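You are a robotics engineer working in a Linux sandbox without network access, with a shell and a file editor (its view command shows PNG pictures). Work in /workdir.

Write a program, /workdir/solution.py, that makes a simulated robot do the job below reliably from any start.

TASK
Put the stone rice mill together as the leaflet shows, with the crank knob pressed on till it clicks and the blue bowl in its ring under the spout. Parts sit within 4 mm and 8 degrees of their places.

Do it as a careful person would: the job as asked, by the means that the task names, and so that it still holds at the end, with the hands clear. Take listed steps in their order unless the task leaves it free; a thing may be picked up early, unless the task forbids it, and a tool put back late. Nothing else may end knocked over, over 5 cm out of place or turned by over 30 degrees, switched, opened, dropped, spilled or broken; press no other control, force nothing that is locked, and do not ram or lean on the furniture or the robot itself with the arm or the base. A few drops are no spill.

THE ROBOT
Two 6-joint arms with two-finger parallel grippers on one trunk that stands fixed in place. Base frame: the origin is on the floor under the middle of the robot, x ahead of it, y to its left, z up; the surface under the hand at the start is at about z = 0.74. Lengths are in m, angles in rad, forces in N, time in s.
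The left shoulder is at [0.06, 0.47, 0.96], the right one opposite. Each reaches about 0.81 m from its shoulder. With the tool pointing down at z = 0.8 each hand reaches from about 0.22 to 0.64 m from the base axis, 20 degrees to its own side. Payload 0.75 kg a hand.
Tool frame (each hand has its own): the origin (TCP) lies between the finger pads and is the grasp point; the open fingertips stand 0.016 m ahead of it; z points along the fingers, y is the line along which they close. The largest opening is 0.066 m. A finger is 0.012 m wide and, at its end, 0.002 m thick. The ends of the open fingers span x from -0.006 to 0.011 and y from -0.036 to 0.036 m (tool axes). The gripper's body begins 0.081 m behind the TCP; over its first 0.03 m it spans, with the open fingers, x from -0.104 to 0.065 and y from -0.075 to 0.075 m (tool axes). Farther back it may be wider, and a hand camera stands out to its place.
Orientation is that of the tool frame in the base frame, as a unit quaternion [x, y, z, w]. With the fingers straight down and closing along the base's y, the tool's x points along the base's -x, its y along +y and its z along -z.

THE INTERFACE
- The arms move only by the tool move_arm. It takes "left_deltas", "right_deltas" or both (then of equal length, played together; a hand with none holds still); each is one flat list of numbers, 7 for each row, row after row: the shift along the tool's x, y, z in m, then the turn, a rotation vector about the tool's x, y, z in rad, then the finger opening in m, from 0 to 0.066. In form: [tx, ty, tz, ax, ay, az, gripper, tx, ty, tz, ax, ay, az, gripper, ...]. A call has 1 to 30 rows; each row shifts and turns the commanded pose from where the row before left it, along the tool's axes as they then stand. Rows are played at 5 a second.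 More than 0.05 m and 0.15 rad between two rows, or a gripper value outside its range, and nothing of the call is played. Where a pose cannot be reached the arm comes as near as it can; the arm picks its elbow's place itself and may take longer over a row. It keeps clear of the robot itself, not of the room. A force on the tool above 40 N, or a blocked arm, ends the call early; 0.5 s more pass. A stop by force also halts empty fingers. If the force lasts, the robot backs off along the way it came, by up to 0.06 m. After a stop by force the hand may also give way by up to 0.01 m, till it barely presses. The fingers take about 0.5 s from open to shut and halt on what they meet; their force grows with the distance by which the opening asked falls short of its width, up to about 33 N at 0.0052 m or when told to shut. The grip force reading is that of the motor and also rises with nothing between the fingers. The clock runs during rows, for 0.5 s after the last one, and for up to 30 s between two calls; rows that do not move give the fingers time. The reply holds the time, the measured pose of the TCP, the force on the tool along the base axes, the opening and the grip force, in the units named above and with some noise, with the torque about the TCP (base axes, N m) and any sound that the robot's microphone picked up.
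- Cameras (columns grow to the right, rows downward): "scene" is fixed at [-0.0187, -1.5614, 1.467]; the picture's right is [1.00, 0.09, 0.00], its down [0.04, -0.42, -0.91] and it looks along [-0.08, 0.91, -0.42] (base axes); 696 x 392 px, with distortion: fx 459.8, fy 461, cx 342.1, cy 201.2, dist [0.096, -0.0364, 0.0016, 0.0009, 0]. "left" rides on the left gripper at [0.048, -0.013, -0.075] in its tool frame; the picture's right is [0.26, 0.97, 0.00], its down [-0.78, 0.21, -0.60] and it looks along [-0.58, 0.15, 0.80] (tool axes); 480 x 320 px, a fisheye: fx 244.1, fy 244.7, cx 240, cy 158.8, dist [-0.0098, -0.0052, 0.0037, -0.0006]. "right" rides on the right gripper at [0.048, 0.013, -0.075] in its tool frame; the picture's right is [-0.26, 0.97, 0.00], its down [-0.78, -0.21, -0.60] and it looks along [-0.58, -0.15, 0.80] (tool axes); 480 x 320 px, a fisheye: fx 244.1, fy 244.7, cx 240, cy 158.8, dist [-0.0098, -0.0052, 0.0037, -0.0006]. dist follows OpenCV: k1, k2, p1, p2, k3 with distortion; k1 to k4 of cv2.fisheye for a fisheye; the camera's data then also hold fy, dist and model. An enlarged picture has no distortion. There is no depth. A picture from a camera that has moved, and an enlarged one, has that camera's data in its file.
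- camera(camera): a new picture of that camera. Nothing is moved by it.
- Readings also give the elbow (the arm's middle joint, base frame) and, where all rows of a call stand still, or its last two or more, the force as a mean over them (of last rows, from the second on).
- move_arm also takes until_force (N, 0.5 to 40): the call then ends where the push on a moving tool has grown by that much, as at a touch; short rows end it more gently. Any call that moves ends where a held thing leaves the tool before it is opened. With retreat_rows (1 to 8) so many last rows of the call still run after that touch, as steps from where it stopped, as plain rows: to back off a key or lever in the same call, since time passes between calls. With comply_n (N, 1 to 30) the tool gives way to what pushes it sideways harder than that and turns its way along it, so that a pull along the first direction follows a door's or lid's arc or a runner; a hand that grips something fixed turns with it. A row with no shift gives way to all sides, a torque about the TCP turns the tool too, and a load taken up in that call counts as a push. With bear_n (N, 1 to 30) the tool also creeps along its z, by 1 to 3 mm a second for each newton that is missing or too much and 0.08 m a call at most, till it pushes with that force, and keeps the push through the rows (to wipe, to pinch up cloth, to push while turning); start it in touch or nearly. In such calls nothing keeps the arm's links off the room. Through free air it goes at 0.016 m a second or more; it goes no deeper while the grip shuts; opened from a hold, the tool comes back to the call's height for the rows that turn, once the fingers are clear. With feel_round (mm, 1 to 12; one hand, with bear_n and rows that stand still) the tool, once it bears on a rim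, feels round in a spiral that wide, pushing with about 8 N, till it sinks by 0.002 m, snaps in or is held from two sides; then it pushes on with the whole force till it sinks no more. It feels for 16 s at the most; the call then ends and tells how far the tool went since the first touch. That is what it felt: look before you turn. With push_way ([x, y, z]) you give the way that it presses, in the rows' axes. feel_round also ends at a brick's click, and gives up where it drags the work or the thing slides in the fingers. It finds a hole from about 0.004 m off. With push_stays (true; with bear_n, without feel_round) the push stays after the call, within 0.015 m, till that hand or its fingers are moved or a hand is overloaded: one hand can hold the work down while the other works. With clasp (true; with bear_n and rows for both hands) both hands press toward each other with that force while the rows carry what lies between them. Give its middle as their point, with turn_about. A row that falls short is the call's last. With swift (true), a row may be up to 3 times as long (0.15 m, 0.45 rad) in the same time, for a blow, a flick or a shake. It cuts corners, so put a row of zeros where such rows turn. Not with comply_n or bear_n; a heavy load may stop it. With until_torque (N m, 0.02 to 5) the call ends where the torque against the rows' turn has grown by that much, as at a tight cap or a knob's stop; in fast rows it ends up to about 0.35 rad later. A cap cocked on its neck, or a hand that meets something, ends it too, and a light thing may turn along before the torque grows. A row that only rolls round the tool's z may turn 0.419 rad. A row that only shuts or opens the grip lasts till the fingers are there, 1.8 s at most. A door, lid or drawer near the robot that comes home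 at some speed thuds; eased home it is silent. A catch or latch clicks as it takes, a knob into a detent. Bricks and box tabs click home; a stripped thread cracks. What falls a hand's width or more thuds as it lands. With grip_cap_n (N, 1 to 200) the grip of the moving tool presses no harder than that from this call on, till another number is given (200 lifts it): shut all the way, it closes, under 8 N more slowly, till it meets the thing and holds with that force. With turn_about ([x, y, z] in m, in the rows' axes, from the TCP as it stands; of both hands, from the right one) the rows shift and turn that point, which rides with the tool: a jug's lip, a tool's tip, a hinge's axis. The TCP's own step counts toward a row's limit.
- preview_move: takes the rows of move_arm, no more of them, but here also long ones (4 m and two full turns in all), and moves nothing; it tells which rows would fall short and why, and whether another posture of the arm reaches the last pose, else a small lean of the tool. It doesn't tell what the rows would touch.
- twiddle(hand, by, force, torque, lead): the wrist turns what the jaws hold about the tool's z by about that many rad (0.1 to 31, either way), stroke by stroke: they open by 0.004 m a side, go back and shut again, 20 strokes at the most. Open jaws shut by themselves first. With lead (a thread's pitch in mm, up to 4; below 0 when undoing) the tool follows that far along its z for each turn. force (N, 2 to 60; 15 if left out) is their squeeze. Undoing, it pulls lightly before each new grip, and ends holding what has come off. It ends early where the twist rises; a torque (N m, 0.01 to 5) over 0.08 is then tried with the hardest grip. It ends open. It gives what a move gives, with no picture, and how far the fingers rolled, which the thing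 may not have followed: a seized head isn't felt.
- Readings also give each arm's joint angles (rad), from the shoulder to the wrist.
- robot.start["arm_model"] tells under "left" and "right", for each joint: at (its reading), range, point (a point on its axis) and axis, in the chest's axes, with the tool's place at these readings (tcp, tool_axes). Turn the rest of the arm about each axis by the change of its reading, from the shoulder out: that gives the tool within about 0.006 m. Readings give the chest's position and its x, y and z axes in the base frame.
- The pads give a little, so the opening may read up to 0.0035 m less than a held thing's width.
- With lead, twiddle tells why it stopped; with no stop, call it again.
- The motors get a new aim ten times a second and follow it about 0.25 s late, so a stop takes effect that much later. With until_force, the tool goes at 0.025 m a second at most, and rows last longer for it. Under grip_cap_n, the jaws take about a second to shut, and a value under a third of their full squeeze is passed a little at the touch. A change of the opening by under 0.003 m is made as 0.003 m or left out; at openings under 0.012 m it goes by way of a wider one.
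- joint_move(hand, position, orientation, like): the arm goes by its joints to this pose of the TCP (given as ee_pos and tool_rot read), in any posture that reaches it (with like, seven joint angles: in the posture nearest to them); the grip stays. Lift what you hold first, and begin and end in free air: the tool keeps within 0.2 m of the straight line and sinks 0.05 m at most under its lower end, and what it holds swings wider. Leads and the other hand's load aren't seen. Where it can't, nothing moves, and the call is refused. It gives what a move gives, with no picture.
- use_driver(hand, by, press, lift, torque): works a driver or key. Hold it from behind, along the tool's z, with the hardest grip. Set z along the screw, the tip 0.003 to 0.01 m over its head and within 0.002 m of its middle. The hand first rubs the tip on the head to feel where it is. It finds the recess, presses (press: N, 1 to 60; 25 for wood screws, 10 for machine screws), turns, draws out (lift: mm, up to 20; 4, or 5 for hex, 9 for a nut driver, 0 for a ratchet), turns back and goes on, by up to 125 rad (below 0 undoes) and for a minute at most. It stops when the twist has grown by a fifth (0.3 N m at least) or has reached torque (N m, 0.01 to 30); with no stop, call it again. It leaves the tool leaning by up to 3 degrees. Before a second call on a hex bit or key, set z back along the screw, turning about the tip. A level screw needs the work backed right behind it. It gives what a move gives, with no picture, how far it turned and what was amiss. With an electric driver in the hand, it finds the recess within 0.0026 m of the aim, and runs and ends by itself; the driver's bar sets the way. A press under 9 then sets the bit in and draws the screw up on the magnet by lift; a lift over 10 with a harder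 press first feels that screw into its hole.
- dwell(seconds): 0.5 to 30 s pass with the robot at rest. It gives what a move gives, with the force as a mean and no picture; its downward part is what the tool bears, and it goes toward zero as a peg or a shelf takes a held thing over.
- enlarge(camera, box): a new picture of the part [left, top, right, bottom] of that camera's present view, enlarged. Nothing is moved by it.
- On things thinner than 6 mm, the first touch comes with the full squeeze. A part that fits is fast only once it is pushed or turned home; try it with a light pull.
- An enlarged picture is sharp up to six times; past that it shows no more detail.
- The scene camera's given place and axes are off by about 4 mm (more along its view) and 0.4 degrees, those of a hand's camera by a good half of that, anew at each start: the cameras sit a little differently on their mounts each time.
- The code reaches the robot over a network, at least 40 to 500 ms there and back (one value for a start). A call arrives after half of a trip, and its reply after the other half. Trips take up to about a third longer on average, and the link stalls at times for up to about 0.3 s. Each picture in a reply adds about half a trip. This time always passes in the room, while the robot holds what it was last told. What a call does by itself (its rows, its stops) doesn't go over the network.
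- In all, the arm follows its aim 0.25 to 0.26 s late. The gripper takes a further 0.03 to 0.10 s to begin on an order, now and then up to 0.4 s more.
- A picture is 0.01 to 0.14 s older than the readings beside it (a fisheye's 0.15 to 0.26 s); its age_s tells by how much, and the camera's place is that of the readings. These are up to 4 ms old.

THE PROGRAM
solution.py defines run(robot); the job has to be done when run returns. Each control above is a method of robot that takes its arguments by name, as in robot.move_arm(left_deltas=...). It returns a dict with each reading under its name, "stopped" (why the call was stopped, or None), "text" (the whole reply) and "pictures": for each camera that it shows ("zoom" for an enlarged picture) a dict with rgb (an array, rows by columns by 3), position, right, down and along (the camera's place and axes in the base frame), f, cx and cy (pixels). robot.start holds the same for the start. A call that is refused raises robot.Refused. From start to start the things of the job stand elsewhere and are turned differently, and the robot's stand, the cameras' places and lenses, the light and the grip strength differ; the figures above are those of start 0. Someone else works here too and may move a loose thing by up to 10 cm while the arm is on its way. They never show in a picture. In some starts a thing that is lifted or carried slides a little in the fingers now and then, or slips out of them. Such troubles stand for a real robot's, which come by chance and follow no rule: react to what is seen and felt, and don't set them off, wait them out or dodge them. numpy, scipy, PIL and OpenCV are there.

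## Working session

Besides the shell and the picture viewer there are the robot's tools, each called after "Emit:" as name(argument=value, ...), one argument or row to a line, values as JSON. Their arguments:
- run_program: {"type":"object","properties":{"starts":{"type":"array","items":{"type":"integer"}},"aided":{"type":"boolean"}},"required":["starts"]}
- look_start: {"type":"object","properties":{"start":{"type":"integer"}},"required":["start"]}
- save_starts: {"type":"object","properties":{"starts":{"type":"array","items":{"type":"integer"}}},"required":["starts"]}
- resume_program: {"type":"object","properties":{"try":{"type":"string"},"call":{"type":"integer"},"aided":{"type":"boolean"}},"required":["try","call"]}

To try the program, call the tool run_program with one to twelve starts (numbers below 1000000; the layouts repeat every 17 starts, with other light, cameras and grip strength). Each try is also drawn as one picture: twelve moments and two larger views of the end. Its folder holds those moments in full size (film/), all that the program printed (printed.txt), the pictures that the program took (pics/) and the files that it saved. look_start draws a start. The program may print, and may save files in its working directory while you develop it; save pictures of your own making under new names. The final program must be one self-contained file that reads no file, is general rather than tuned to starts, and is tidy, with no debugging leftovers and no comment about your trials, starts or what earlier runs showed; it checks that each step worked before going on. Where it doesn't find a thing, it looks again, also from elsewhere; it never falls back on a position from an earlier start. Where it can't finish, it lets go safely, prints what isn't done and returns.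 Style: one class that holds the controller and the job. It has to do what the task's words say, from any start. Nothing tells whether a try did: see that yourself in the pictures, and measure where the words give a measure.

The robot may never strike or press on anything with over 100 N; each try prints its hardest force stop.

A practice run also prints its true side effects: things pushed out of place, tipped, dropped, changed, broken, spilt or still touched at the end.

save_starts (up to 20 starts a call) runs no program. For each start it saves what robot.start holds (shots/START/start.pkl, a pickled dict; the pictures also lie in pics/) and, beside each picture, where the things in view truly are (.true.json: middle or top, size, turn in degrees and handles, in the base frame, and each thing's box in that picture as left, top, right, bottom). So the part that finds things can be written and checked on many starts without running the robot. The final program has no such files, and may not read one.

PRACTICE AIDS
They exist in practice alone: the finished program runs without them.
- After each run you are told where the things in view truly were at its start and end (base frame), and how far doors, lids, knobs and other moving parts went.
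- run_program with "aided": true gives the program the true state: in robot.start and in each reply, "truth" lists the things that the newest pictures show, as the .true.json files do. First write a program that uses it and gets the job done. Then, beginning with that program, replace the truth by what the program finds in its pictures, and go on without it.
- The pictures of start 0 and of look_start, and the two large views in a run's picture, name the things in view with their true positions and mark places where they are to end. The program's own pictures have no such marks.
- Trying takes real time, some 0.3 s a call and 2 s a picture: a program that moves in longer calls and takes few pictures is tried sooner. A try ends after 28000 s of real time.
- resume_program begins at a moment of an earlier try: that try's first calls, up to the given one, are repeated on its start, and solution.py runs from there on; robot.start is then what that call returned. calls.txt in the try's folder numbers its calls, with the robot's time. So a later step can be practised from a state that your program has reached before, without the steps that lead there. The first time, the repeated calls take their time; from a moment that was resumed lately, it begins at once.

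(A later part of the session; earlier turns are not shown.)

```bash
cd /workdir; cat src/e_planning.py
```

```text
# ---------------------------------------------------------------- planning

SIGHT = unit(np.array([-0.48, 0.0, 0.88]))  # the hand camera's clearest way, between the fingers
CAMERA = np.array([0.048, 0.0, -0.075])
WIDE_OPEN = 0.066
FINGER_TIP = 16.5 * MM
CARRY_COST = 1.2
FINGER_SKIN = np.r_[[(x * MM, y * MM, FINGER_TIP) for x in (-3.5, 7.5) for y in (0, 2)], skin(finger(1, 0), 9 * MM)]
LOW_POINTS = np.array([(x * MM, 0, z * MM, 1) for x, z in ((-3.5, 16.5), (7.5, 16.5), (-104, -81), (65, -81))])
LOW_MARGINS = np.array([0, 0, 6.8, 6.8]) * MM
BODY_SKIN = skin(GRIPPER_BODY, 22 * MM)
FOREARM_SHAPE = [block((-40, 40), (-40, 40), (-340, 40))]
WRIST_SHAPE = [block((-40, 40), (-40, 40), (-220, -150))]


def gripper_points(opening):
    one = FINGER_SKIN + opening / 2 * Y
    return np.r_[one, one * [1, -1, 1], BODY_SKIN]


def gripper_body(T, opening):
    return Record(shape=finger(1, opening) + finger(-1, opening) + GRIPPER_BODY + WRIST_SHAPE, pose=T)


def arm_bodies(hand, T, opening):
    return [gripper_body(T, opening), Record(shape=FOREARM_SHAPE, pose=arm_frames(hand, joints(hand, T))[1])]


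def clearance(hand, poses, opening, bodies, load=None, limit=0.03):
    """Room around the arm and its load at each tool pose, beyond a margin that grows up the hand."""
    points = gripper_points(opening)
    margins = np.minimum(0.07 * (FINGER_TIP - points[:, 2]), 10 * MM)
    if load is not None:
        points, margins = np.r_[points, load], np.r_[margins, np.zeros(len(load))]
    room = (distance(bodies, apply(poses, points), limit + 10 * MM) - margins).min(-1)
    elbow, wrist, tool = (origin(T) for T in arm_frames(hand, joints(hand, poses)))
    links = np.concatenate([np.linspace(elbow, wrist, 8), np.linspace(wrist, 0.7 * wrist + 0.3 * tool, 3)])
    return np.minimum(room, distance(bodies, links, limit + 0.05).min(0) - 0.05)


def strain(hand, poses):
    """Cost of the arm's posture at each pose; infinite out of reach."""
    q = joints(hand, poses)
    cost = 0.3 * abs(q[..., 3]) + 0.15 * abs(q[..., 5]) + 6 * np.maximum(0.95 - q[..., 2], 0) ** 2
    return np.where(joint_room(q) > 0, cost + 3 * np.maximum(0.25 - joint_room(q), 0), np.inf)


def viewpoints(hand, target, options):
    """Tool poses that look at the target, for rows of (distance, bearing, elevation, roll).

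    The bearing counts from the way from the shoulder to the target.
    """
    reach, bearing, elevation, roll = np.transpose(options)
    line = spin(Z, heading(target - SHOULDER[hand]) + bearing) @ spin(Y, np.pi / 2 + elevation) @ spin(Z, roll)
    return shift(target) @ line @ shift(-np.multiply.outer(reach, Z)) @ turn_onto(SIGHT, Z) @ shift(-CAMERA)


def straight(start, end, step=5 * MM):
    """Poses along a straight line, without the first."""
    motion = gap(start, end)
    count = int(max(norm(motion[3:]) / step, norm(motion[:3]) / (5 * step))) + 1
    return twist(np.outer(np.arange(1, count + 1) / count, motion), origin(start)) @ start


def sweep(hand, start, end):
    """Poses along which the joints turn evenly while the tool's height changes evenly."""
    a, b = joints(hand, start), joints(hand, end)
    count = int(max(abs(b - a).max() / 0.06, norm(origin(end) - origin(start)) / 0.012)) + 1
    shares = np.arange(1, count + 1)[:, None] / count
    poses = forward(hand, a + shares * (b - a))
    level = poses.copy()
    level[:, 2, 3] = start[2, 3] + shares[:, 0] * (end[2, 3] - start[2, 3])
    return level if joint_room(joints(hand, level)).min() > -0.1 else poses


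def raised(hand, T, height, drawn_in=0.0):
    """The pose lifted to a height and drawn toward the shoulder, further if reach demands it."""
    inward = unit((SHOULDER[hand] - origin(T)) * [1, 1, 0])
    poses = shift(max(height - T[2, 3], 0) * Z + np.outer(drawn_in + np.arange(0, 0.2, 0.005), inward)) @ T
    return poses[np.argmax(joint_room(joints(hand, poses)) > 0)]


def hoisted(hand, path):
    """The path changed for a load that the shoulder can hold but not lift.

    The load stays level and swings outward on the elbow wherever the shoulder would have to rise.
    """
    level = turn_onto(rotate(path, path[0, 2, :3]), Z) @ shift(-origin(path)) @ path
    wrist = origin(path) - HAND_LENGTH * path[:, :3, 2] - SHOULDER[hand]
    wrist[:, 2] += HAND_LENGTH * (path[:, 2, 2] - level[:, 2, 2])
    shoulder = joints(hand, path)[:, 1]
    elbow = rotate(spin(Y, np.maximum.accumulate(np.minimum(shoulder, max(shoulder[[0, -1]])))), UPPER_ARM)
    reach = elbow[:, 0] + np.sqrt(np.maximum(FOREARM ** 2 - (wrist[:, 2] - elbow[:, 2]) ** 2, 0))
    wrist[:, :2] *= (reach / norm(wrist[:, :2]))[:, None]
    return shift(SHOULDER[hand] + wrist) @ level @ shift(HAND_LENGTH * Z)


def route(hand, start, end, opening, bodies, part=None):
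    """The lowest way between two tool poses that keeps the arm and its part clear of the bodies, or None."""
    best, best_room = None, -2 * MM
    load, heavy = part and apply(part.in_hand, part.skin), part and part.weight
    ends = clearance(hand, np.array([start, end]), opening, bodies, load)
    floor = min(start[2, 3], end[2, 3])
    detours = [(0, swing) for swing in (0, 0.1, -0.1, 0.2, -0.2, 0.35)] if heavy else [(0, 0), (0.06, 0), (0.14, 0)]
    for height, (drawn_in, swing) in product((0, 0.03, 0.06, 0.1, 0.14, 0.17, 0.2, 0.25, 0.32), detours):
        if floor + height > 1.25:
            break
        a, b = (raised(hand, T, floor + height, drawn_in) for T in (start, end))
        a = twist(np.r_[swing * np.sign(SHOULDER[hand][1]) * Z, 0, 0, 0], SHOULDER[hand]) @ a
        path = np.concatenate([[start], straight(start, a, 0.012), sweep(hand, a, b), straight(b, end, 0.012)])
        path = hoisted(hand, path) if heavy else path
        if joint_room(joints(hand, path)).min() < min(joint_room(joints(hand, start)), 0) - (0 if heavy else 0.1):
            continue
        near_ends = [room - 1 * MM + 0.15 * norm(origin(path) - origin(T)) for room, T in zip(ends, (start, end))]
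        room = (clearance(hand, path, opening, bodies, load) - np.minimum(np.minimum(*near_ends), 0.018)).min()
        if room > 0:
            return path
        if room > best_room:
            best, best_room = path, room
    return best


def posture_cost(hand, poses, place):
    """Cost of working at each tool pose and of coming down to it, with no obstacle but the place's floor."""
    lean = np.arccos(np.clip(-poses[..., 2, 2], -1, 1))
    room = (poses[..., 2, :] @ LOW_POINTS.T - LOW_MARGINS).min(-1) - place.floor
    cost = np.full(lean.shape, np.inf)
    fair = (lean < 61 * DEG) & (abs(poses[..., 2, 1]) < 0.25) & (room > 0)
    if fair.any():
        cost[fair] = (0.5 * lean[fair] ** 2 + lean[fair] ** 4 + 0.5 * np.maximum(poses[fair][:, 2, 0], 0)
                      + np.maximum(strain(hand, poses[fair]), strain(hand, shift(place.lift * Z) @ poses[fair])))
    return cost + place.costs, cramp(room)


def cramp(room):
    return np.where(room > 0.3 * MM, 0.8 * np.clip(1 - room / (6 * MM), 0, 1) ** 2, np.inf)


def best_hold(hand, part, place, grasp, bodies):
    """The cheapest clear way to hold the part by the grasp at the place: its cost, tool pose and opening."""
    poses = place.poses @ grasp
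    costs, least_cramp = posture_cost(hand, poses, place)
    best = Record(cost=np.inf)
    for i, (extra, charge) in product(np.argsort(costs), ((24 * MM, 0.0), (12 * MM, 0.2))):
        if costs[i] + least_cramp[i] + charge < best.cost - 0.05:
            opening = min(part.grasps.width + extra, WIDE_OPEN)
            way = shift(np.outer([0, 0.012, 0.03], Z)) @ poses[i]
            room = clearance(hand, way, opening, [*bodies, changed(part, pose=place.poses[i])], limit=6 * MM).min()
            cost = costs[i] + max(cramp(room), least_cramp[i]) + charge
            if cost < best.cost:
                best = Record(cost=cost, hand=hand, tool=poses[i], pose=place.poses[i], opening=opening)
    return best


def resting_place(part, pose, cost=0.0):
    return Record(poses=pose @ part.likenesses, costs=cost, lift=0.05, seat=False,
                  floor=apply(pose, part.skin)[:, 2].min())


def free_places(part, board, bodies):
    """Ways to set the part down on the board, at a few roomy spots within reach."""
    spots = apply(board.pose, grid(span(0.37, 0.015), span(0.14, 0.015), [0]))
    blockers = [changed(body, shape=body.shape[1:]) if body is board else body for body in bodies]
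    room = distance(blockers, spots + np.array([[[0, 0, 0.01]], [[0, 0, 0.05]]]), 0.13).min(0)
    worth = np.minimum(room, part.shape[0].radius + 0.05)
    anchors = [(0.3, 0), (0.33, 0.13), (0.33, -0.13), (0.42, 0.33), (0.42, -0.33), (0.5, 0.2), (0.5, -0.2)]
    anchors += [middle_of(part)[:2]]
    places = []
    for spot in spots[list({(worth - 0.4 * norm(spots[:, :2] - anchor)).argmax() for anchor in anchors})]:
        for rest in part.rests:
            lying = abs(rest[2, 2]) < 0.7
            for yaw in np.arange(0, 360, 20) * DEG if lying or not part.round else [0.0]:
                pose = shift(spot) @ spin(Z, yaw) @ rest
                gap_left = distance(blockers, apply(pose, part.skin) + 0.02 * Z * [[[0]], [[1]]], 0.02).min()
                if gap_left > 8 * MM:
                    places.append(resting_place(part, pose, 1.5 * lying + 40 * (0.02 - gap_left)))
    return places


def plan_carry(part, places, bodies):
    """First leg of the cheapest chain of carries from the first place to a seat: how to pick up, and where to.

    The chain is sought with costs that leave out the obstacles, which are then looked at only along it.
    """
    grasps, seats = part.grasps.poses, np.array([place.seat for place in places])
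    holds, extra = list(product(HANDS, grasps)), np.tile(part.grasps.costs, 2)
    table = extra + [np.concatenate([sum(posture_cost(hand, place.poses @ grasps[:, None], place)).min(1)
                                     for hand in HANDS]) for place in places]
    taking, bringing = (np.array([np.concatenate([joints(hand, shift(up * place.lift * Z) @ place.poses[0] @ grasps)[:, 1]
                                                  for hand in HANDS]) for place in places]) for up in (0, 1))
    checked = {}
    while True:
        reached, chains = np.r_[0, np.full(len(places) - 1, np.inf)], [[] for _ in places]
        pending = ~seats
        while pending.any() and reached[pending].min() + CARRY_COST + table[seats].min() < reached[seats].min():
            source = np.where(pending, reached, np.inf).argmin()
            pending[source] = False
            usable = np.flatnonzero(table[source] < np.inf)
            totals = reached[source] + CARRY_COST + table[source, usable] + table[:, usable]
            if part.weight:  # the shoulder may only sink on the way
                totals[bringing[:, usable] < taking[source, usable] + 0.02] = np.inf
            for p in np.flatnonzero(totals.min(1, initial=np.inf) < reached):
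                k = usable[totals[p].argmin()]
                reached[p], chains[p] = totals[p].min(), chains[source] + [(source, k), (p, k)]
        end = np.where(seats, reached, np.inf).argmin()
        chain = chains[end]
        unchecked = [link for link in chain if link not in checked]
        if not unchecked:
            return Record(cost=reached[end], hold=checked[chain[0]], place=places[chain[1][0]]) if chain else None
        for p, k in unchecked:
            checked[p, k] = best_hold(holds[k][0], part, places[p], holds[k][1], bodies)
            table[p, k] = checked[p, k].cost + extra[k]


def pokes(tip):
    """Tool poses of all leans that put the shut fingertips at the point."""
    bearing, tilt, roll = grid(np.arange(0, 360, 15), np.arange(0, 60, 5), [0, 90, -90]).T * DEG
    return shift(tip) @ spin(Z, bearing) @ spin(Y, np.pi - tilt) @ spin(Z, roll) @ shift([-2 * MM, 0, -FINGER_TIP])


def bar_pokes(side):
    """Tool poses in the stone's frame at which the shut fingers touch one side of the bar's free end."""
    touches = pokes(np.array([80, 0, 45]) * MM)
    points = apply(touches, skin(finger(1, 0) + finger(-1, 0), 3 * MM))
    nearest = np.where(points[..., 2] < 60 * MM, side * points[..., 1], np.inf).min(1)
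    return shift(np.outer(13 * MM - nearest, side * Y)) @ touches


def best_poke(touches, poses, back, bodies):
    """The cheapest hand and touch that serve at all the poses of a part and that can be reached from back."""
    place = Record(floor=0.0, costs=0.0, lift=0.02)
    costs = np.array([sum(posture_cost(hand, poses[:, None] @ touches, place)).max(0) for hand in HANDS])
    for h, k in zip(*np.unravel_index(np.argsort(costs, axis=None)[:np.isfinite(costs).sum()], costs.shape)):
        way = shift(np.outer([0, 0.015, 0.03], Z)) @ poses[0] @ shift(back) @ touches[k]
        if clearance(HANDS[h], way, 0.0, bodies).min() > 3 * MM:
            return HANDS[h], touches[k]
    raise RuntimeError('there is no way to bring the fingertips there')
```

```bash
cd /workdir; sed -n 1,300p src/f_job.py
```

```text
# ----------------------------------------------------------------- the job

SURE, PLAUSIBLE = 0.48, 0.25  # scores of a part that has been sighted
SAG = 5 * MM  # how far a hand hangs below its aim, midway between the bounds that friction sets


class MillAssembler:
    """Controls both arms and does the job. A step that does not work out raises RuntimeError."""

    def __init__(self, robot):
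        self.robot = robot
        self.readings = dict(robot.start)
        self.lens = {hand: robot.start['pictures'][hand] for hand in HANDS}
        self.mount, self.bias = {}, dict.fromkeys(HANDS, 0.0)
        for hand in HANDS:  # the cameras' places are the reference; the tools' readings lie a little off it
            read, camera = self.read_pose(hand), self.told_pose(self.lens[hand])
            self.mount[hand] = shift(MOUNT[hand]) @ turn(rotation_vector(inverse(read) @ camera))
            self.bias[hand] = apply(read, MOUNT[hand]) - origin(camera)
        self.aim = {hand: self.read_pose(hand) for hand in HANDS}
        self.opening = dict.fromkeys(HANDS, WIDE_OPEN)
        self.load = dict.fromkeys(HANDS, 0.0)  # upward force that each hand is to bring up
        self.lead = dict.fromkeys(HANDS, 0.0)  # how far the joints' aims lie ahead for that
        self.errors = {hand: np.zeros(12) for hand in HANDS}  # six of the joints, six of the camera's mount
        self.white = {hand: np.ones(3) for hand in HANDS}
        self.table = Record(shape=[block((150, 1000), (-1000, 1000), (-40, 0))], pose=shift(0.74 * Z))
        self.mill = Record(shape=MILL, pose=None)
        self.board = Record(shape=BOARD, pose=None)
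        self.leaflet = Record(shape=LEAFLET, pose=None)
        self.parts = {part.name: part for part in leaflet_parts()}
        self.held = {hand: None for hand in HANDS}
        self.clicked = False

    # ---- readings

    def read_pose(self, hand):
        rotation = Rotation.from_quat(self.readings[hand + '_tool_rot']).as_rotvec()
        return shift(np.array(self.readings[hand + '_ee_pos']) - self.bias[hand]) @ turn(rotation)

    @staticmethod
    def told_pose(picture):
        axes = Rotation.from_matrix(np.c_[picture['right'], picture['down'], picture['along']])
        return shift(picture['position']) @ turn(axes.as_rotvec())

    def corrected(self, hand, T):
        """The true tool pose for one as read."""
        return forward(hand, joints(hand, T) + self.errors[hand][:6])

    def tool(self, hand):
        return self.corrected(hand, self.read_pose(hand))

    def camera_on(self, hand, tool):
        return tool @ self.mount[hand] @ twist(self.errors[hand][6:], np.zeros(3))

    def width(self, hand):
        return self.readings[hand + '_gripper_width']

    # ---- moving

    def play(self, hand, poses):
        """Sends the hand through the true poses, one row each."""
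        q = joints(hand, np.array(poses))
        leads = self.load[hand] * jacobian(hand, q)[..., 5] / STIFFNESS
        aims, self.lead[hand] = forward(hand, q + leads - self.errors[hand][:6]), leads[-1]
        for first in range(0, len(aims), 30):
            rows = []
            for aim in aims[first:first + 30]:
                step = inverse(self.aim[hand]) @ aim
                motion = np.r_[origin(step), rotation_vector(step)]
                motion = (motion / max(1, norm(motion[:3]) / 0.049, norm(motion[3:]) / 0.148)).round(6)
                self.aim[hand] = self.aim[hand] @ shift(motion[:3]) @ turn(motion[3:])
                rows += [*motion.tolist(), self.opening[hand]]
            self.readings.update(self.robot.move_arm(**{hand + '_deltas': rows}))
            self.clicked |= 'click' in self.readings['text'].lower()
            if self.readings['stopped']:
                self.aim[hand], self.lead[hand] = self.read_pose(hand), 0.0
                raise RuntimeError(f"the {hand} arm was stopped: {self.readings['stopped']}")

    def aimed(self, hand):
        return forward(hand, joints(hand, self.aim[hand]) + self.errors[hand][:6] - self.lead[hand])

    def follow(self, hand, path, speed):
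        """Goes along a dense path at up to speed metres a row, easing in and out."""
        path = np.concatenate([[self.aimed(hand)], path])
        steps = inverse(path[:-1]) @ path[1:]
        effort = np.maximum(norm(origin(steps)) / speed, norm(rotation_vector(steps)) / min(4 * speed, 0.12))
        marks = np.r_[0, np.cumsum(effort + 1e-9)]
        count = int(marks[-1] + 1.5) + 1
        pace = np.minimum(np.minimum(np.arange(1, count + 1), np.arange(count, 0, -1)) / 2.5, 1)
        places = np.interp(np.cumsum(pace) / pace.sum() * marks[-1], marks, np.arange(len(path)))
        index = np.minimum(places.astype(int), len(steps) - 1)
        shares = (places - index)[:, None]
        poses = path[index] @ shift(shares * origin(steps[index])) @ turn(shares * rotation_vector(steps[index]))
        self.play(hand, [*poses, path[-1]])

    def things(self, *without):
        """Everything on the table whose place is known."""
        bodies = [self.table, self.mill, self.board, self.leaflet, *self.parts.values()]
        skipped = [*without, *self.held.values()]
        return [body for body in bodies if body.pose is not None and not any(body is s for s in skipped)]

    def obstacles(self, hand):
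        return self.things() + arm_bodies(other(hand), self.tool(other(hand)), self.width(other(hand)))

    def travel(self, hand, goal):
        part = self.held[hand]
        path = route(hand, self.tool(hand), goal, max(self.width(hand), self.opening[hand]), self.obstacles(hand), part)
        if path is None:
            raise RuntimeError(f'the {hand} arm has no clear way')
        self.follow(hand, shift(SAG * Z) @ path, 0.04 if not part else 0.008 if part.weight else 0.03)

    def foot(self, hand):
        """The point that the hand is steered by, in the tool's frame: the held part's foot, or the tool's origin."""
        return origin(self.held[hand].in_hand) if self.held[hand] else np.zeros(3)

    def miss(self, hand, goal):
        """The motion about the foot that is left until the tool is at the goal."""
        return gap(self.tool(hand) @ shift(self.foot(hand)), goal @ shift(self.foot(hand)))

    def steer(self, hand, goal, advance, gain=0.7, way=-Z):
        """One small step along the way that also makes up for the error across it; gives the distance left.

        Near the goal the wrist takes over the corrections from the shoulder, whose friction swallows small ones.
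        """
        part, error = self.held[hand], self.miss(hand, goal)
        left = error[3:] @ way
        error[3:] -= left * way
        rates = jacobian(hand, joints(hand, self.tool(hand)), self.foot(hand)).T
        ahead = np.linalg.solve(rates, np.r_[0, 0, 0, advance * way])
        bearable = np.array([0.5 * DEG, 0.5 * DEG, (5 if part else 1) * DEG, 0.1 * MM, 0.1 * MM, 0.1 * MM])
        easy = np.array([0.03, 0.004 + max(left, 0), 0.03, 0.05, 0.05, 0.05]) if way[2] else np.ones(6)
        least = [-1, -ahead[1] if part and part.weight else -1, -1, -1, -1, -1]
        step = lsq_linear(np.r_[rates / bearable[:, None], np.diag(1 / easy)], np.r_[gain * error / bearable, np.zeros(6)],
                          (least, 1), 'bvls').x
        self.play(hand, [forward(hand, joints(hand, self.aimed(hand)) + ahead + step)])
        return self.miss(hand, goal)[3:] @ way

    def lag(self, hand):
        return origin(self.aimed(hand)) - origin(self.tool(hand)) - SAG * Z

    def approach(self, hand, goal, way=-Z):
        """Comes to the pose in ever shorter steps, which keeps the joints sliding and the hand on its line."""
        left = self.miss(hand, goal)[3:] @ way
        while left > 0.7 * MM:
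            left = self.steer(hand, goal, np.clip((left - 5 * MM) / 2, 1.5 * MM, 9 * MM), way=way)
            if self.lag(hand) @ way > 30 * MM:
                raise RuntimeError(f'the {hand} hand met something on its way')

    def press(self, hand, goal, push, gain=0.0):
        """Goes on down until the tool has fallen behind its aim by the push; gives its height over the goal."""
        left, behind = -self.miss(hand, goal)[5], 0.0
        while behind < push and left > -6 * MM:
            step = np.clip(left / 6, 2 * MM, 4 * MM)
            before, left = left, self.steer(hand, goal, step, gain)
            behind = max(0.0, behind + 0.8 * step - (before - left))
        return left

    def wiggle(self, hand, radius):
        """Circles the aim sideways, which frees a part that sticks."""
        angles = np.arange(1, 17) * np.pi / 3
        radii = radius * np.minimum(np.minimum(np.arange(1, 17), np.arange(15, -1, -1)) / 4, 1)
        self.play(hand, shift(np.c_[radii * np.cos(angles), radii * np.sin(angles), 0 * radii]) @ self.aimed(hand))

    def rise(self, hand, height):
        """Goes up by at least the height."""
        start, part = self.aimed(hand), self.held[hand]
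        path = straight(start, raised(hand, start, self.tool(hand)[2, 3] + height + 3 * SAG))
        if part and part.weight:
            self.follow(hand, hoisted(hand, np.r_[[start], path]), 0.006)
        else:
            self.follow(hand, path, 0.012)

    def set_fingers(self, hand, opening):
        self.opening[hand] = opening
        self.play(hand, [self.aimed(hand)])

    def park(self, hand):
        """Draws the arm back to its own side."""
        side = np.sign(SHOULDER[hand][1])
        goal = shift([0.31, 0.42 * side, 1.08]) @ spin(Z, -0.2 * side) @ spin(Y, np.pi)
        if norm(origin(self.tool(hand)) - origin(goal)) > 0.03:
            self.travel(hand, goal)
            aim = self.aim[hand]
            try:
                self.readings.update(self.robot.joint_move(
                    hand=hand, position=origin(aim).tolist(), like=self.readings[hand + '_joint angles'],
                    orientation=Rotation.from_matrix(aim[:3, :3]).as_quat().tolist()))
            except self.robot.Refused:
                pass

    # ---- looking

    def look(self, hand, point, size):
        """An enlarged picture around the point, about size metres across there."""
        lens = self.lens[hand]
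        local = apply(inverse(self.camera_on(hand, self.tool(hand))), point)
        middle = np.array([lens['cx'], lens['cy']]) + lens['f'] * angle_between(local, Z) * unit(local[:2])
        half = np.clip(lens['f'] * np.arctan(size / 2 / norm(local)), 36, 155)
        middle = np.clip(middle, half, np.array(lens['rgb'].shape[1::-1]) - half)
        box = np.r_[middle - half, middle + half].round().astype(int).tolist()
        picture = self.robot.enlarge(camera=hand, box=box)['pictures']['zoom']
        read = self.told_pose(picture) @ inverse(self.mount[hand])
        tool = self.corrected(hand, read)
        fingers = Record(shape=finger(1, self.width(hand)) + finger(-1, self.width(hand)), pose=tool)
        return Record(hand=hand, read=read, tool=tool, pose=self.camera_on(hand, tool), directions={}, colours=None,
                      focal=np.array([picture['f'], picture.get('fy', picture['f'])]),
                      centre=np.array([picture['cx'], picture['cy']]), white=self.white[hand],
                      image=cv2.GaussianBlur(picture['rgb'].astype(np.float32) + 12, (0, 0), 0.7),
                      blockers=[fingers, *arm_bodies(other(hand), self.tool(other(hand)), self.width(other(hand)))])

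    def go_to_see(self, hand, target, options):
        """Moves to the first viewpoint that is within reach and clear; tells whether there was one."""
        poses = viewpoints(hand, target, np.array(options, float) * [1, DEG, DEG, DEG])
        poses = poses[strain(hand, poses) < 2]
        poses = poses[clearance(hand, poses, self.width(hand), self.obstacles(hand)) > 0.025]
        eyes = origin(self.camera_on(hand, poses))
        screens = arm_bodies(other(hand), self.tool(other(hand)), self.width(other(hand)))
        poses = poses[np.min([hit(body, eyes, target - eyes) for body in screens], axis=0) > 0.9]
        for T in poses[:3]:
            try:
                self.travel(hand, T)
                return True
            except RuntimeError:
                pass
        return False

    # ---- calibrating

    def find_mill(self, hand):
        """Looks for the mill base all over the table, from one place after another."""
        for y, bearing in ((0.05, 0), (-0.15, 15), (0.25, -15), (-0.3, -15), (0.4, 15)):
            target = np.array([0.52, y, 0.86])
            if self.go_to_see(hand, target, [(d, bearing, e, 0) for e in (55, 45, 35) for d in (0.38, 0.42, 0.46)]):
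                mill = spot_mill(self.look(hand, target, 0.7), self.table.pose[2, 3] + 12 * MM)
                if mill.match > 0.5:
                    self.mill.pose = shift(origin(mill.pose) * [1, 1, 0] + (self.table.pose[2, 3] + 12 * MM) * Z) \
                        @ spin(Z, heading(mill.pose[:3, 0]))
                    return
        raise RuntimeError('the mill base was not found')

    def calibrate(self):
        """Learns the errors of the joints and camera mounts from views of the mill base."""
        sightings = []
        self.park('right')
        self.find_mill('left')
        for hand in HANDS:
            self.park(other(hand))
            stations = [(0, 50, 0), (35, 40, 35), (30, 65, -35), (-10, 30, -40), (-35, 45, 30), (-30, 65, -30),
                        (0, 28, 0), (0, 68, 40), (15, 50, 0), (-15, 55, 10), (20, 32, -15), (-20, 35, 15)]
            count = 0
            for i, (bearing, elevation, roll) in enumerate(stations):
                target = apply(self.mill.pose, [0.02, 0, 0.1])
                options = [(d, bearing * k, elevation * k + 35 * (1 - k), roll)
                           for k in (1, 0.75, 0.5, 0.25) for d in ((0.26, 0.3, 0.35, 0.4), (0.34, 0.4, 0.46))[i % 2]]
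                if count < 8 and self.go_to_see(hand, target, options):
                    view = self.look(hand, target, 0.36)
                    mill = sight_mill(view, self.mill.pose, 0.04 if count > 1 else 0.16)
                    if mill.match > 0.5:
                        sightings.append((view, inverse(view.pose) @ mill.pose))
                        self.solve_errors(sightings)
                        count += 1
            if count < 5:
                raise RuntimeError(f'the {hand} arm could not be calibrated')
            self.white[hand] = np.median([bed_colour(*s) for s in sightings if s[0].hand == hand], axis=0)
        self.table.pose = shift((self.mill.pose[2, 3] - 12 * MM) * Z)

    def solve_errors(self, sightings):
        """Sets the arms' errors and the mill's place to what explains the sightings best."""
        expected = np.r_[[3 * DEG] * 6, [0.3 * DEG] * 3, 2 * MM, 2 * MM, 4 * MM]
        height = self.table.pose[2, 3] + 12 * MM
        by_hand = {hand: [(view.read, seen) for view, seen in sightings if view.hand == hand] for hand in HANDS}

        def misfit(x):
            self.errors = {'left': x[:12], 'right': x[12:24]}
            self.mill.pose = shift(x[24:27]) @ spin(Z, x[27])
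            terms = [x[:12] / expected, x[12:24] / expected, [(x[26] - height) / (2 * MM)]]
            for hand, pairs in by_hand.items():
                if pairs:
                    read, seen = np.swapaxes(pairs, 0, 1)
                    error = inverse(self.mill.pose) @ self.camera_on(hand, self.corrected(hand, read)) @ seen
                    terms += [rotation_vector(error).ravel() / (0.25 * DEG),
                              (apply(error, 0.1 * Z) - 0.1 * Z).ravel() / (0.6 * MM)]
            return np.concatenate(terms)

        guess = np.r_[self.errors['left'], self.errors['right'], origin(self.mill.pose), heading(self.mill.pose[:3, 0])]
        misfit(least_squares(misfit, guess, loss='soft_l1', x_scale=0.01, max_nfev=25).x)

    # ---- finding

    def visit(self, hand, target):
        """Takes a hand's camera to where it has a wide view of the target."""
        self.park(other(hand))
        return self.go_to_see(hand, target, [(d, 0, e, 0) for e in (65, 55, 45, 35) for d in (0.36, 0.42)])

    def find_board(self):
        """Finds the board from views of both its ends; the leaflet stands behind it."""
        views = []
        for hand in HANDS[::-1]:
            for x, y in ((0.58, 0.36), (0.38, 0.33)):
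```

```bash
cd /workdir; sed -n 300,581p src/f_job.py
```

```text
            for x, y in ((0.58, 0.36), (0.38, 0.33)):
                target = np.array([x, self.mill.pose[1, 3] + y * np.sign(SHOULDER[hand][1]), self.mill.pose[2, 3]])
                if self.visit(hand, target):
                    views.append(self.look(hand, target, 0.55))
        self.board.pose = self.leaflet.pose = spot_board(views, self.mill).pose

    def levels(self):
        """Heights of the top faces on which a part may rest."""
        return self.mill.pose[2, 3] + np.array([-12, 0, 11, 98, 112, 150]) * MM

    def scan(self, hand, target, size):
        """Looks around the target for the parts that are not well known, and closely at each likely spot."""
        wide, height = self.look(hand, target, size), self.mill.pose[2, 3]
        for part in sorted(self.parts.values(), key=lambda part: -part.radius):
            if part.score > SURE:
                continue
            known = [body for body in self.parts.values() if body.score > SURE] + [self.mill]
            points = [on_level(wide, pixel, height + 0.015) for pixel in colour_spots(wide, part, known, height)]
            points = [p for p in points if (abs(apply(inverse(self.board.pose), p)[:2] - [0, 0.02]) < [0.56, 0.3]).all()]
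            for point in points[:3]:
                view = self.look(hand, point, 3 * part.radius + 0.03)
                rivals = [rival for rival in self.parts.values() if rival is part or rival.score <= SURE
                          and rival.colours == part.colours]
                best = max((identify(rival, view, point, self.things(*rivals), self.levels()) for rival in rivals),
                           key=lambda body: body.score)
                if best.score > max(PLAUSIBLE, self.parts[best.name].score):
                    self.parts[best.name].pose, self.parts[best.name].score = best.pose, best.score
                if part.score > SURE:
                    break

    def survey(self):
        """Looks from one place after another until all loose parts are found."""
        stations = [(hand, x, y * np.sign(SHOULDER[hand][1]))
                    for places in (((-0.08, 0.28), (0.1, 0.3), (-0.12, 0.06)), ((-0.14, 0.42), (0.1, 0.46), (0.14, 0.1)),
                                   ((-0.2, 0.2), (0.0, 0.15), (-0.1, -0.15), (0.2, 0.3)))
                    for hand in HANDS for x, y in places]
        for number, (hand, x, y) in enumerate(stations):
            if all(part.score > (SURE if number < 12 else PLAUSIBLE) for part in self.parts.values()):
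                break
            target = origin(self.board.pose) + [x, y, 0]
            if self.visit(hand, target):
                self.scan(hand, target, 0.5)
        for part in self.parts.values():
            if part.pose is None:
                raise RuntimeError(f'the {part.name} was not found')
            part.score = 1.0

    def refresh(self, hand, part):
        """Takes a close look at a resting part; searches for it if it is no longer where it was."""
        point = middle_of(part)
        view = self.look(hand, point, 2.4 * part.radius + 0.04)
        body = changed(part)
        settle(body, [view], self.things(part), 10 * MM)
        if body.score < SURE:
            body = identify(part, view, point, self.things(part), self.levels())
        if body.score > PLAUSIBLE:
            part.pose = body.pose
            return
        part.pose, part.score = None, 0.0
        self.scan(hand, point, 0.4)
        self.survey()

    def sight_load(self, hand, views, *targets):
        """Fits the held part, which may have slid in the fingers, and the bodies that it is to meet."""
        part, tool = self.held[hand], views[0].tool
        others = self.things(*(target.source for target in targets))
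        trials = []
        for reach in (0, 4 * MM, 14 * MM):
            load, *rest = trial = [changed(part, pose=tool @ part.in_hand), *map(changed, targets)]
            if reach:
                slides = grid([0], span(reach / 0.035, 2 * DEG), [0], span(reach, 1.5 * MM), [0], span(reach, 1.5 * MM))
                search(load, views, tool @ twist(slides, np.zeros(3)) @ inverse(tool), [*others, *rest], 4.0)
            for _ in range(2):
                fit([(load, slack(np.array([1, 3, 1]) * DEG, np.array([2, 1, 2]) * MM, tool)),
                     *((target, target.slack) for target in rest)], views, others)
            trials.append(trial)
            if load.match > (0.6 if reach else 0.75):
                break
        load, *rest = max(trials, key=lambda trial: trial[0].match)
        part.pose, part.match, part.in_hand = load.pose, load.match, inverse(tool) @ load.pose
        return rest

    # ---- carrying

    def seat_pose(self, part, parent):
        """Where the part belongs, given its parent; the stone's bar points away from the spout."""
        return shift(apply(parent.pose, part.mouth) - part.depth * Z) @ spin(Z, heading(-self.mill.pose[:3, 0]))

    def parent(self, part):
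        return self.parts.get(part.parent, self.mill)

    def seat_places(self, part):
        """The part's seat; the stone may be set on at any turn, since it can be turned on its pivot."""
        turns = spin(Z, np.arange(0, 360, 15 if part.round else 360) * DEG)
        return [Record(poses=self.seat_pose(part, self.parent(part)) @ spin(Z, yaw) @ turns, seat=True, floor=0.0,
                       costs=0.3 * abs(yaw), lift=part.depth + (0.02 if part.weight else 0.03))
                for yaw in ([0.0] if part.round else np.arange(-180, 180, 5) * DEG)]

    def plan(self, part):
        """The next leg of the part's way: straight to its seat or, if that is awkward, to a spot on the board."""
        bodies, places = self.things(part), [resting_place(part, part.pose), *self.seat_places(part)]
        leg = plan_carry(part, places, bodies)
        if leg is None or leg.cost > 2.5 * CARRY_COST:
            leg = plan_carry(part, places + free_places(part, self.board, bodies[1:]), bodies)
        if leg is None:
            raise RuntimeError(f'there is no way to carry the {part.name}')
        return leg

    def pick(self, part, hold):
        """Takes the part up; tells whether it was still where the hold expects it."""
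        hand, part.pose = hold.hand, hold.pose
        self.park(other(hand))
        self.opening[hand] = hold.opening
        top = apply(part.pose, part.skin)[:, 2].max()
        self.travel(hand, raised(hand, hold.tool, max(top + 0.03, hold.tool[2, 3] + 0.04)))
        self.refresh(hand, part)
        if (norm(middle_of(part) - apply(hold.pose, part.shape[0].middle)) > 12 * MM
                or angle_between(part.pose[:3, 2], hold.pose[:3, 2]) > 12 * DEG):
            return False
        part.pose = min(part.pose @ part.likenesses, key=lambda pose: norm(gap(pose, hold.pose)[:3]))
        self.approach(hand, part.pose @ inverse(hold.pose) @ hold.tool)
        self.set_fingers(hand, 0.0)
        planned = inverse(hold.tool) @ hold.pose
        off = inverse(self.tool(hand)) @ part.pose @ inverse(planned)
        slide = np.r_[rotation_vector(off), origin(off)] * [0, 1, 0, 1, 0, 1]  # the fingers take out the rest
        part.in_hand, self.held[hand] = twist(slide, np.zeros(3)) @ planned, part
        self.check_grip(hand)
        self.load[hand] = part.weight
        self.rise(hand, 0.0 if part.weight else 0.03)
        self.check_grip(hand)
        return True

    def check_grip(self, hand):
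        part = self.held[hand]
        if not -5 * MM < self.width(hand) - part.grasps.width < 3 * MM:
            raise RuntimeError(f'the {part.name} is not rightly in the fingers')

    def load_view(self, hand, camera, points):
        """A picture, by either hand's camera, that shows the held part and the points."""
        part = self.held[hand]
        points = np.r_[apply(self.tool(hand) @ part.in_hand, part.skin), points]
        middle = (points.min(0) + points.max(0)) / 2
        return self.look(camera, middle, max(0.11, 2 * norm(points - middle).max() + 0.02))

    def aligned(self, hand, pose):
        """The tool pose that brings the held part's foot and axis to those of the pose."""
        now = self.tool(hand) @ self.held[hand].in_hand
        return shift(origin(pose)) @ turn_onto(now[:3, 2], pose[:3, 2]) @ shift(-origin(now)) @ self.tool(hand)

    def release(self, hand, opening):
        """Eases the arm, lets go and draws the hand up and away."""
        part, tool = self.held[hand], self.tool(hand)
        self.load[hand] = 0.0
        self.play(hand, [shift(2 * MM * Z) @ tool] * 2)
        part.pose, self.held[hand] = tool @ part.in_hand, None
        self.set_fingers(hand, opening)
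        self.rise(hand, apply(part.pose, part.skin)[:, 2].max() - tool[2, 3] + 0.03)

    def watch(self, hand, target):
        """Sets the other hand's camera low beside the target; gives the hands whose cameras now see it."""
        options = [(d, b, e, 0) for d in (0.24, 0.3, 0.37, 0.44, 0.52) for e in (25, 35) for b in (0, 20, -20, 40, -40)]
        return [hand, other(hand)] if self.go_to_see(other(hand), target, options) else [hand]

    def set_down(self, hand, hold):
        """Stands or lays the held part on the board."""
        part = self.held[hand]
        self.travel(hand, shift(0.04 * Z) @ hold.tool)
        cameras = self.watch(hand, origin(hold.pose) + 0.04 * Z)
        self.check_grip(hand)
        self.sight_load(hand, [self.load_view(hand, camera, np.zeros((0, 3))) for camera in cameras])
        goal = self.aligned(hand, hold.pose)
        self.approach(hand, shift(4 * MM * Z) @ goal)
        self.press(hand, goal, 3 * MM)
        self.release(hand, hold.opening)
        part.pose = shift((origin(part.pose) - origin(hold.pose)) * [1, 1, 0]) @ hold.pose

    # ---- fitting

    def sight_seat(self, hand, cameras, pose):
        """Looks at the held part and its parent; gives the tool pose at which the part is seated."""
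        part = self.held[hand]
        parent = self.parent(part)
        around = apply(parent.pose, part.mouth) + grid([-1, 1], [-1, 1], [0]) * (0.045 if parent is self.mill else 0.02)
        self.check_grip(hand)
        target, = self.sight_load(hand, [self.load_view(hand, camera, around) for camera in cameras],
                                  changed(parent, source=parent, slack=slack([0.3 * DEG, 0.3 * DEG, 1 * DEG], 1 * MM)))
        if min(part.match, target.match) < 0.3:
            raise RuntimeError(f'the {part.name} and its seat could not be lined up')
        return self.aligned(hand, shift(origin(self.seat_pose(part, target)) - origin(pose)) @ pose)

    def insert(self, hand, hold, lift):
        """Lines the held part up over its seat, lowers it in and lets go."""
        part = self.held[hand]
        aside = rotate(self.parent(part).pose, part.lead_in)
        self.travel(hand, shift(aside + (lift + SAG) * Z) @ hold.tool)
        cameras = self.watch(hand, origin(hold.pose) + part.depth * Z)
        for _ in range(3):
            goal = shift((part.depth + 12 * MM) * Z) @ self.sight_seat(hand, cameras, hold.pose)
            self.approach(hand, shift(aside) @ goal)
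            if aside.any():
                self.approach(hand, goal, -unit(aside))
            goal = self.sight_seat(hand, cameras, hold.pose)
            self.approach(hand, shift((part.depth - 0.5 * MM) * Z) @ goal)
            left, tries = self.press(hand, goal, 3 * MM), 0
            while left > 2 * MM and tries < 3:
                before = left
                self.wiggle(hand, (2 + tries) * MM)
                left = self.press(hand, goal, 1.5 * MM)
                tries = 0 if left < before - 2 * MM else tries + 1
            goal = self.sight_seat(hand, cameras, hold.pose)
            if -self.miss(hand, goal)[5] < 2 * MM:
                self.release(hand, hold.opening)
                part.seated = True
                return
            self.rise(hand, part.depth - left + 0.015)
        raise RuntimeError(f'the {part.name} did not go in')

    def assemble(self, part):
        while not part.seated:
            leg = self.plan(part)
            hand = leg.hold.hand
            if self.pick(part, leg.hold):
                hold = best_hold(hand, part, leg.place, inverse(leg.hold.pose) @ leg.hold.tool, self.things())
                if leg.place.seat:
                    self.insert(hand, hold, leg.place.lift)
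                else:
                    self.set_down(hand, hold)

    # ---- turning the stone

    def sight_stone(self, hand, reach):
        """Measures how the stone is turned on its pivot, with all that it carries; gives the turn that is left."""
        stone = self.parts['stone']
        view = self.look(hand, apply(stone.pose, [0.02, 0, 0.05]), 0.22)
        body, others = changed(stone), self.things(stone)
        search(body, [view], twist(np.outer(span(reach, 1 * DEG), [0, 0, 1, 0, 0, 0]), origin(stone.pose)), others, 3.0)
        fit([(body, slack([0, 0, 2 * DEG], 1 * MM))], [view], others)
        if body.match < 0.3:
            raise RuntimeError('the stone is not where it should be')
        self.note_turn(heading(rotate(inverse(stone.pose), body.pose[:3, 0])))
        return heading(rotate(inverse(stone.pose), -self.mill.pose[:3, 0]))

    def note_turn(self, angle):
        motion = twist(np.r_[angle * Z, 0, 0, 0], origin(self.parts['stone'].pose))
        for part in self.parts.values():
            if part.seated and part.name not in ('peg', 'bush', 'bowl'):
                part.pose = motion @ part.pose

    def push_bar(self, angle):
        """Turns the stone by about the angle with shut fingers at the bar's end; gives the hand that did it."""
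        stone, sign = self.parts['stone'], np.sign(angle)
        start, back = stone.pose, -sign * 10 * MM * Y
        hand, touch = best_poke(bar_pokes(-sign), start @ spin(Z, angle * np.array([0, 0.5, 1])), back, self.things())
        self.park(other(hand))
        self.opening[hand] = 0.0
        self.travel(hand, shift(0.03 * Z) @ start @ shift(back) @ touch)
        self.approach(hand, start @ shift(back) @ touch)
        done, aim = -sign * 7 * DEG, angle - sign * 3 * DEG
        for _ in range(3):
            while sign * (aim - done) > 0.3 * DEG:
                pose = start @ spin(Z, done)
                way = sign * unit(np.cross(Z, origin(pose @ touch) - origin(pose)))
                self.steer(hand, pose @ touch, np.clip(0.04 * abs(aim - done), 1 * MM, 8 * MM), way=way)
                before, done = done, wrap(heading(apply(inverse(start), origin(self.tool(hand)))) - heading(origin(touch)))
                if sign * done > 0:
                    self.note_turn(done - heading(rotate(inverse(start), stone.pose[:3, 0])))
                if self.lag(hand) @ way > 0.06:
                    raise RuntimeError('the stone does not turn')
            self.sight_stone(hand, 12 * DEG)
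            aim = done + angle - heading(rotate(inverse(start), stone.pose[:3, 0]))
        self.play(hand, [shift(SAG * Z + rotate(stone.pose, back)) @ self.tool(hand)])
        self.rise(hand, 0.04)
        return hand

    def turn_stone(self, hand):
        """Turns the stone until its bar points away from the spout."""
        for _ in range(9):
            left = self.sight_stone(hand, 12 * DEG)
            if abs(left) < 1.2 * DEG:
                return
            hand = self.push_bar(np.clip(left, -65 * DEG, 65 * DEG))
        raise RuntimeError('the stone could not be turned to its place')
```

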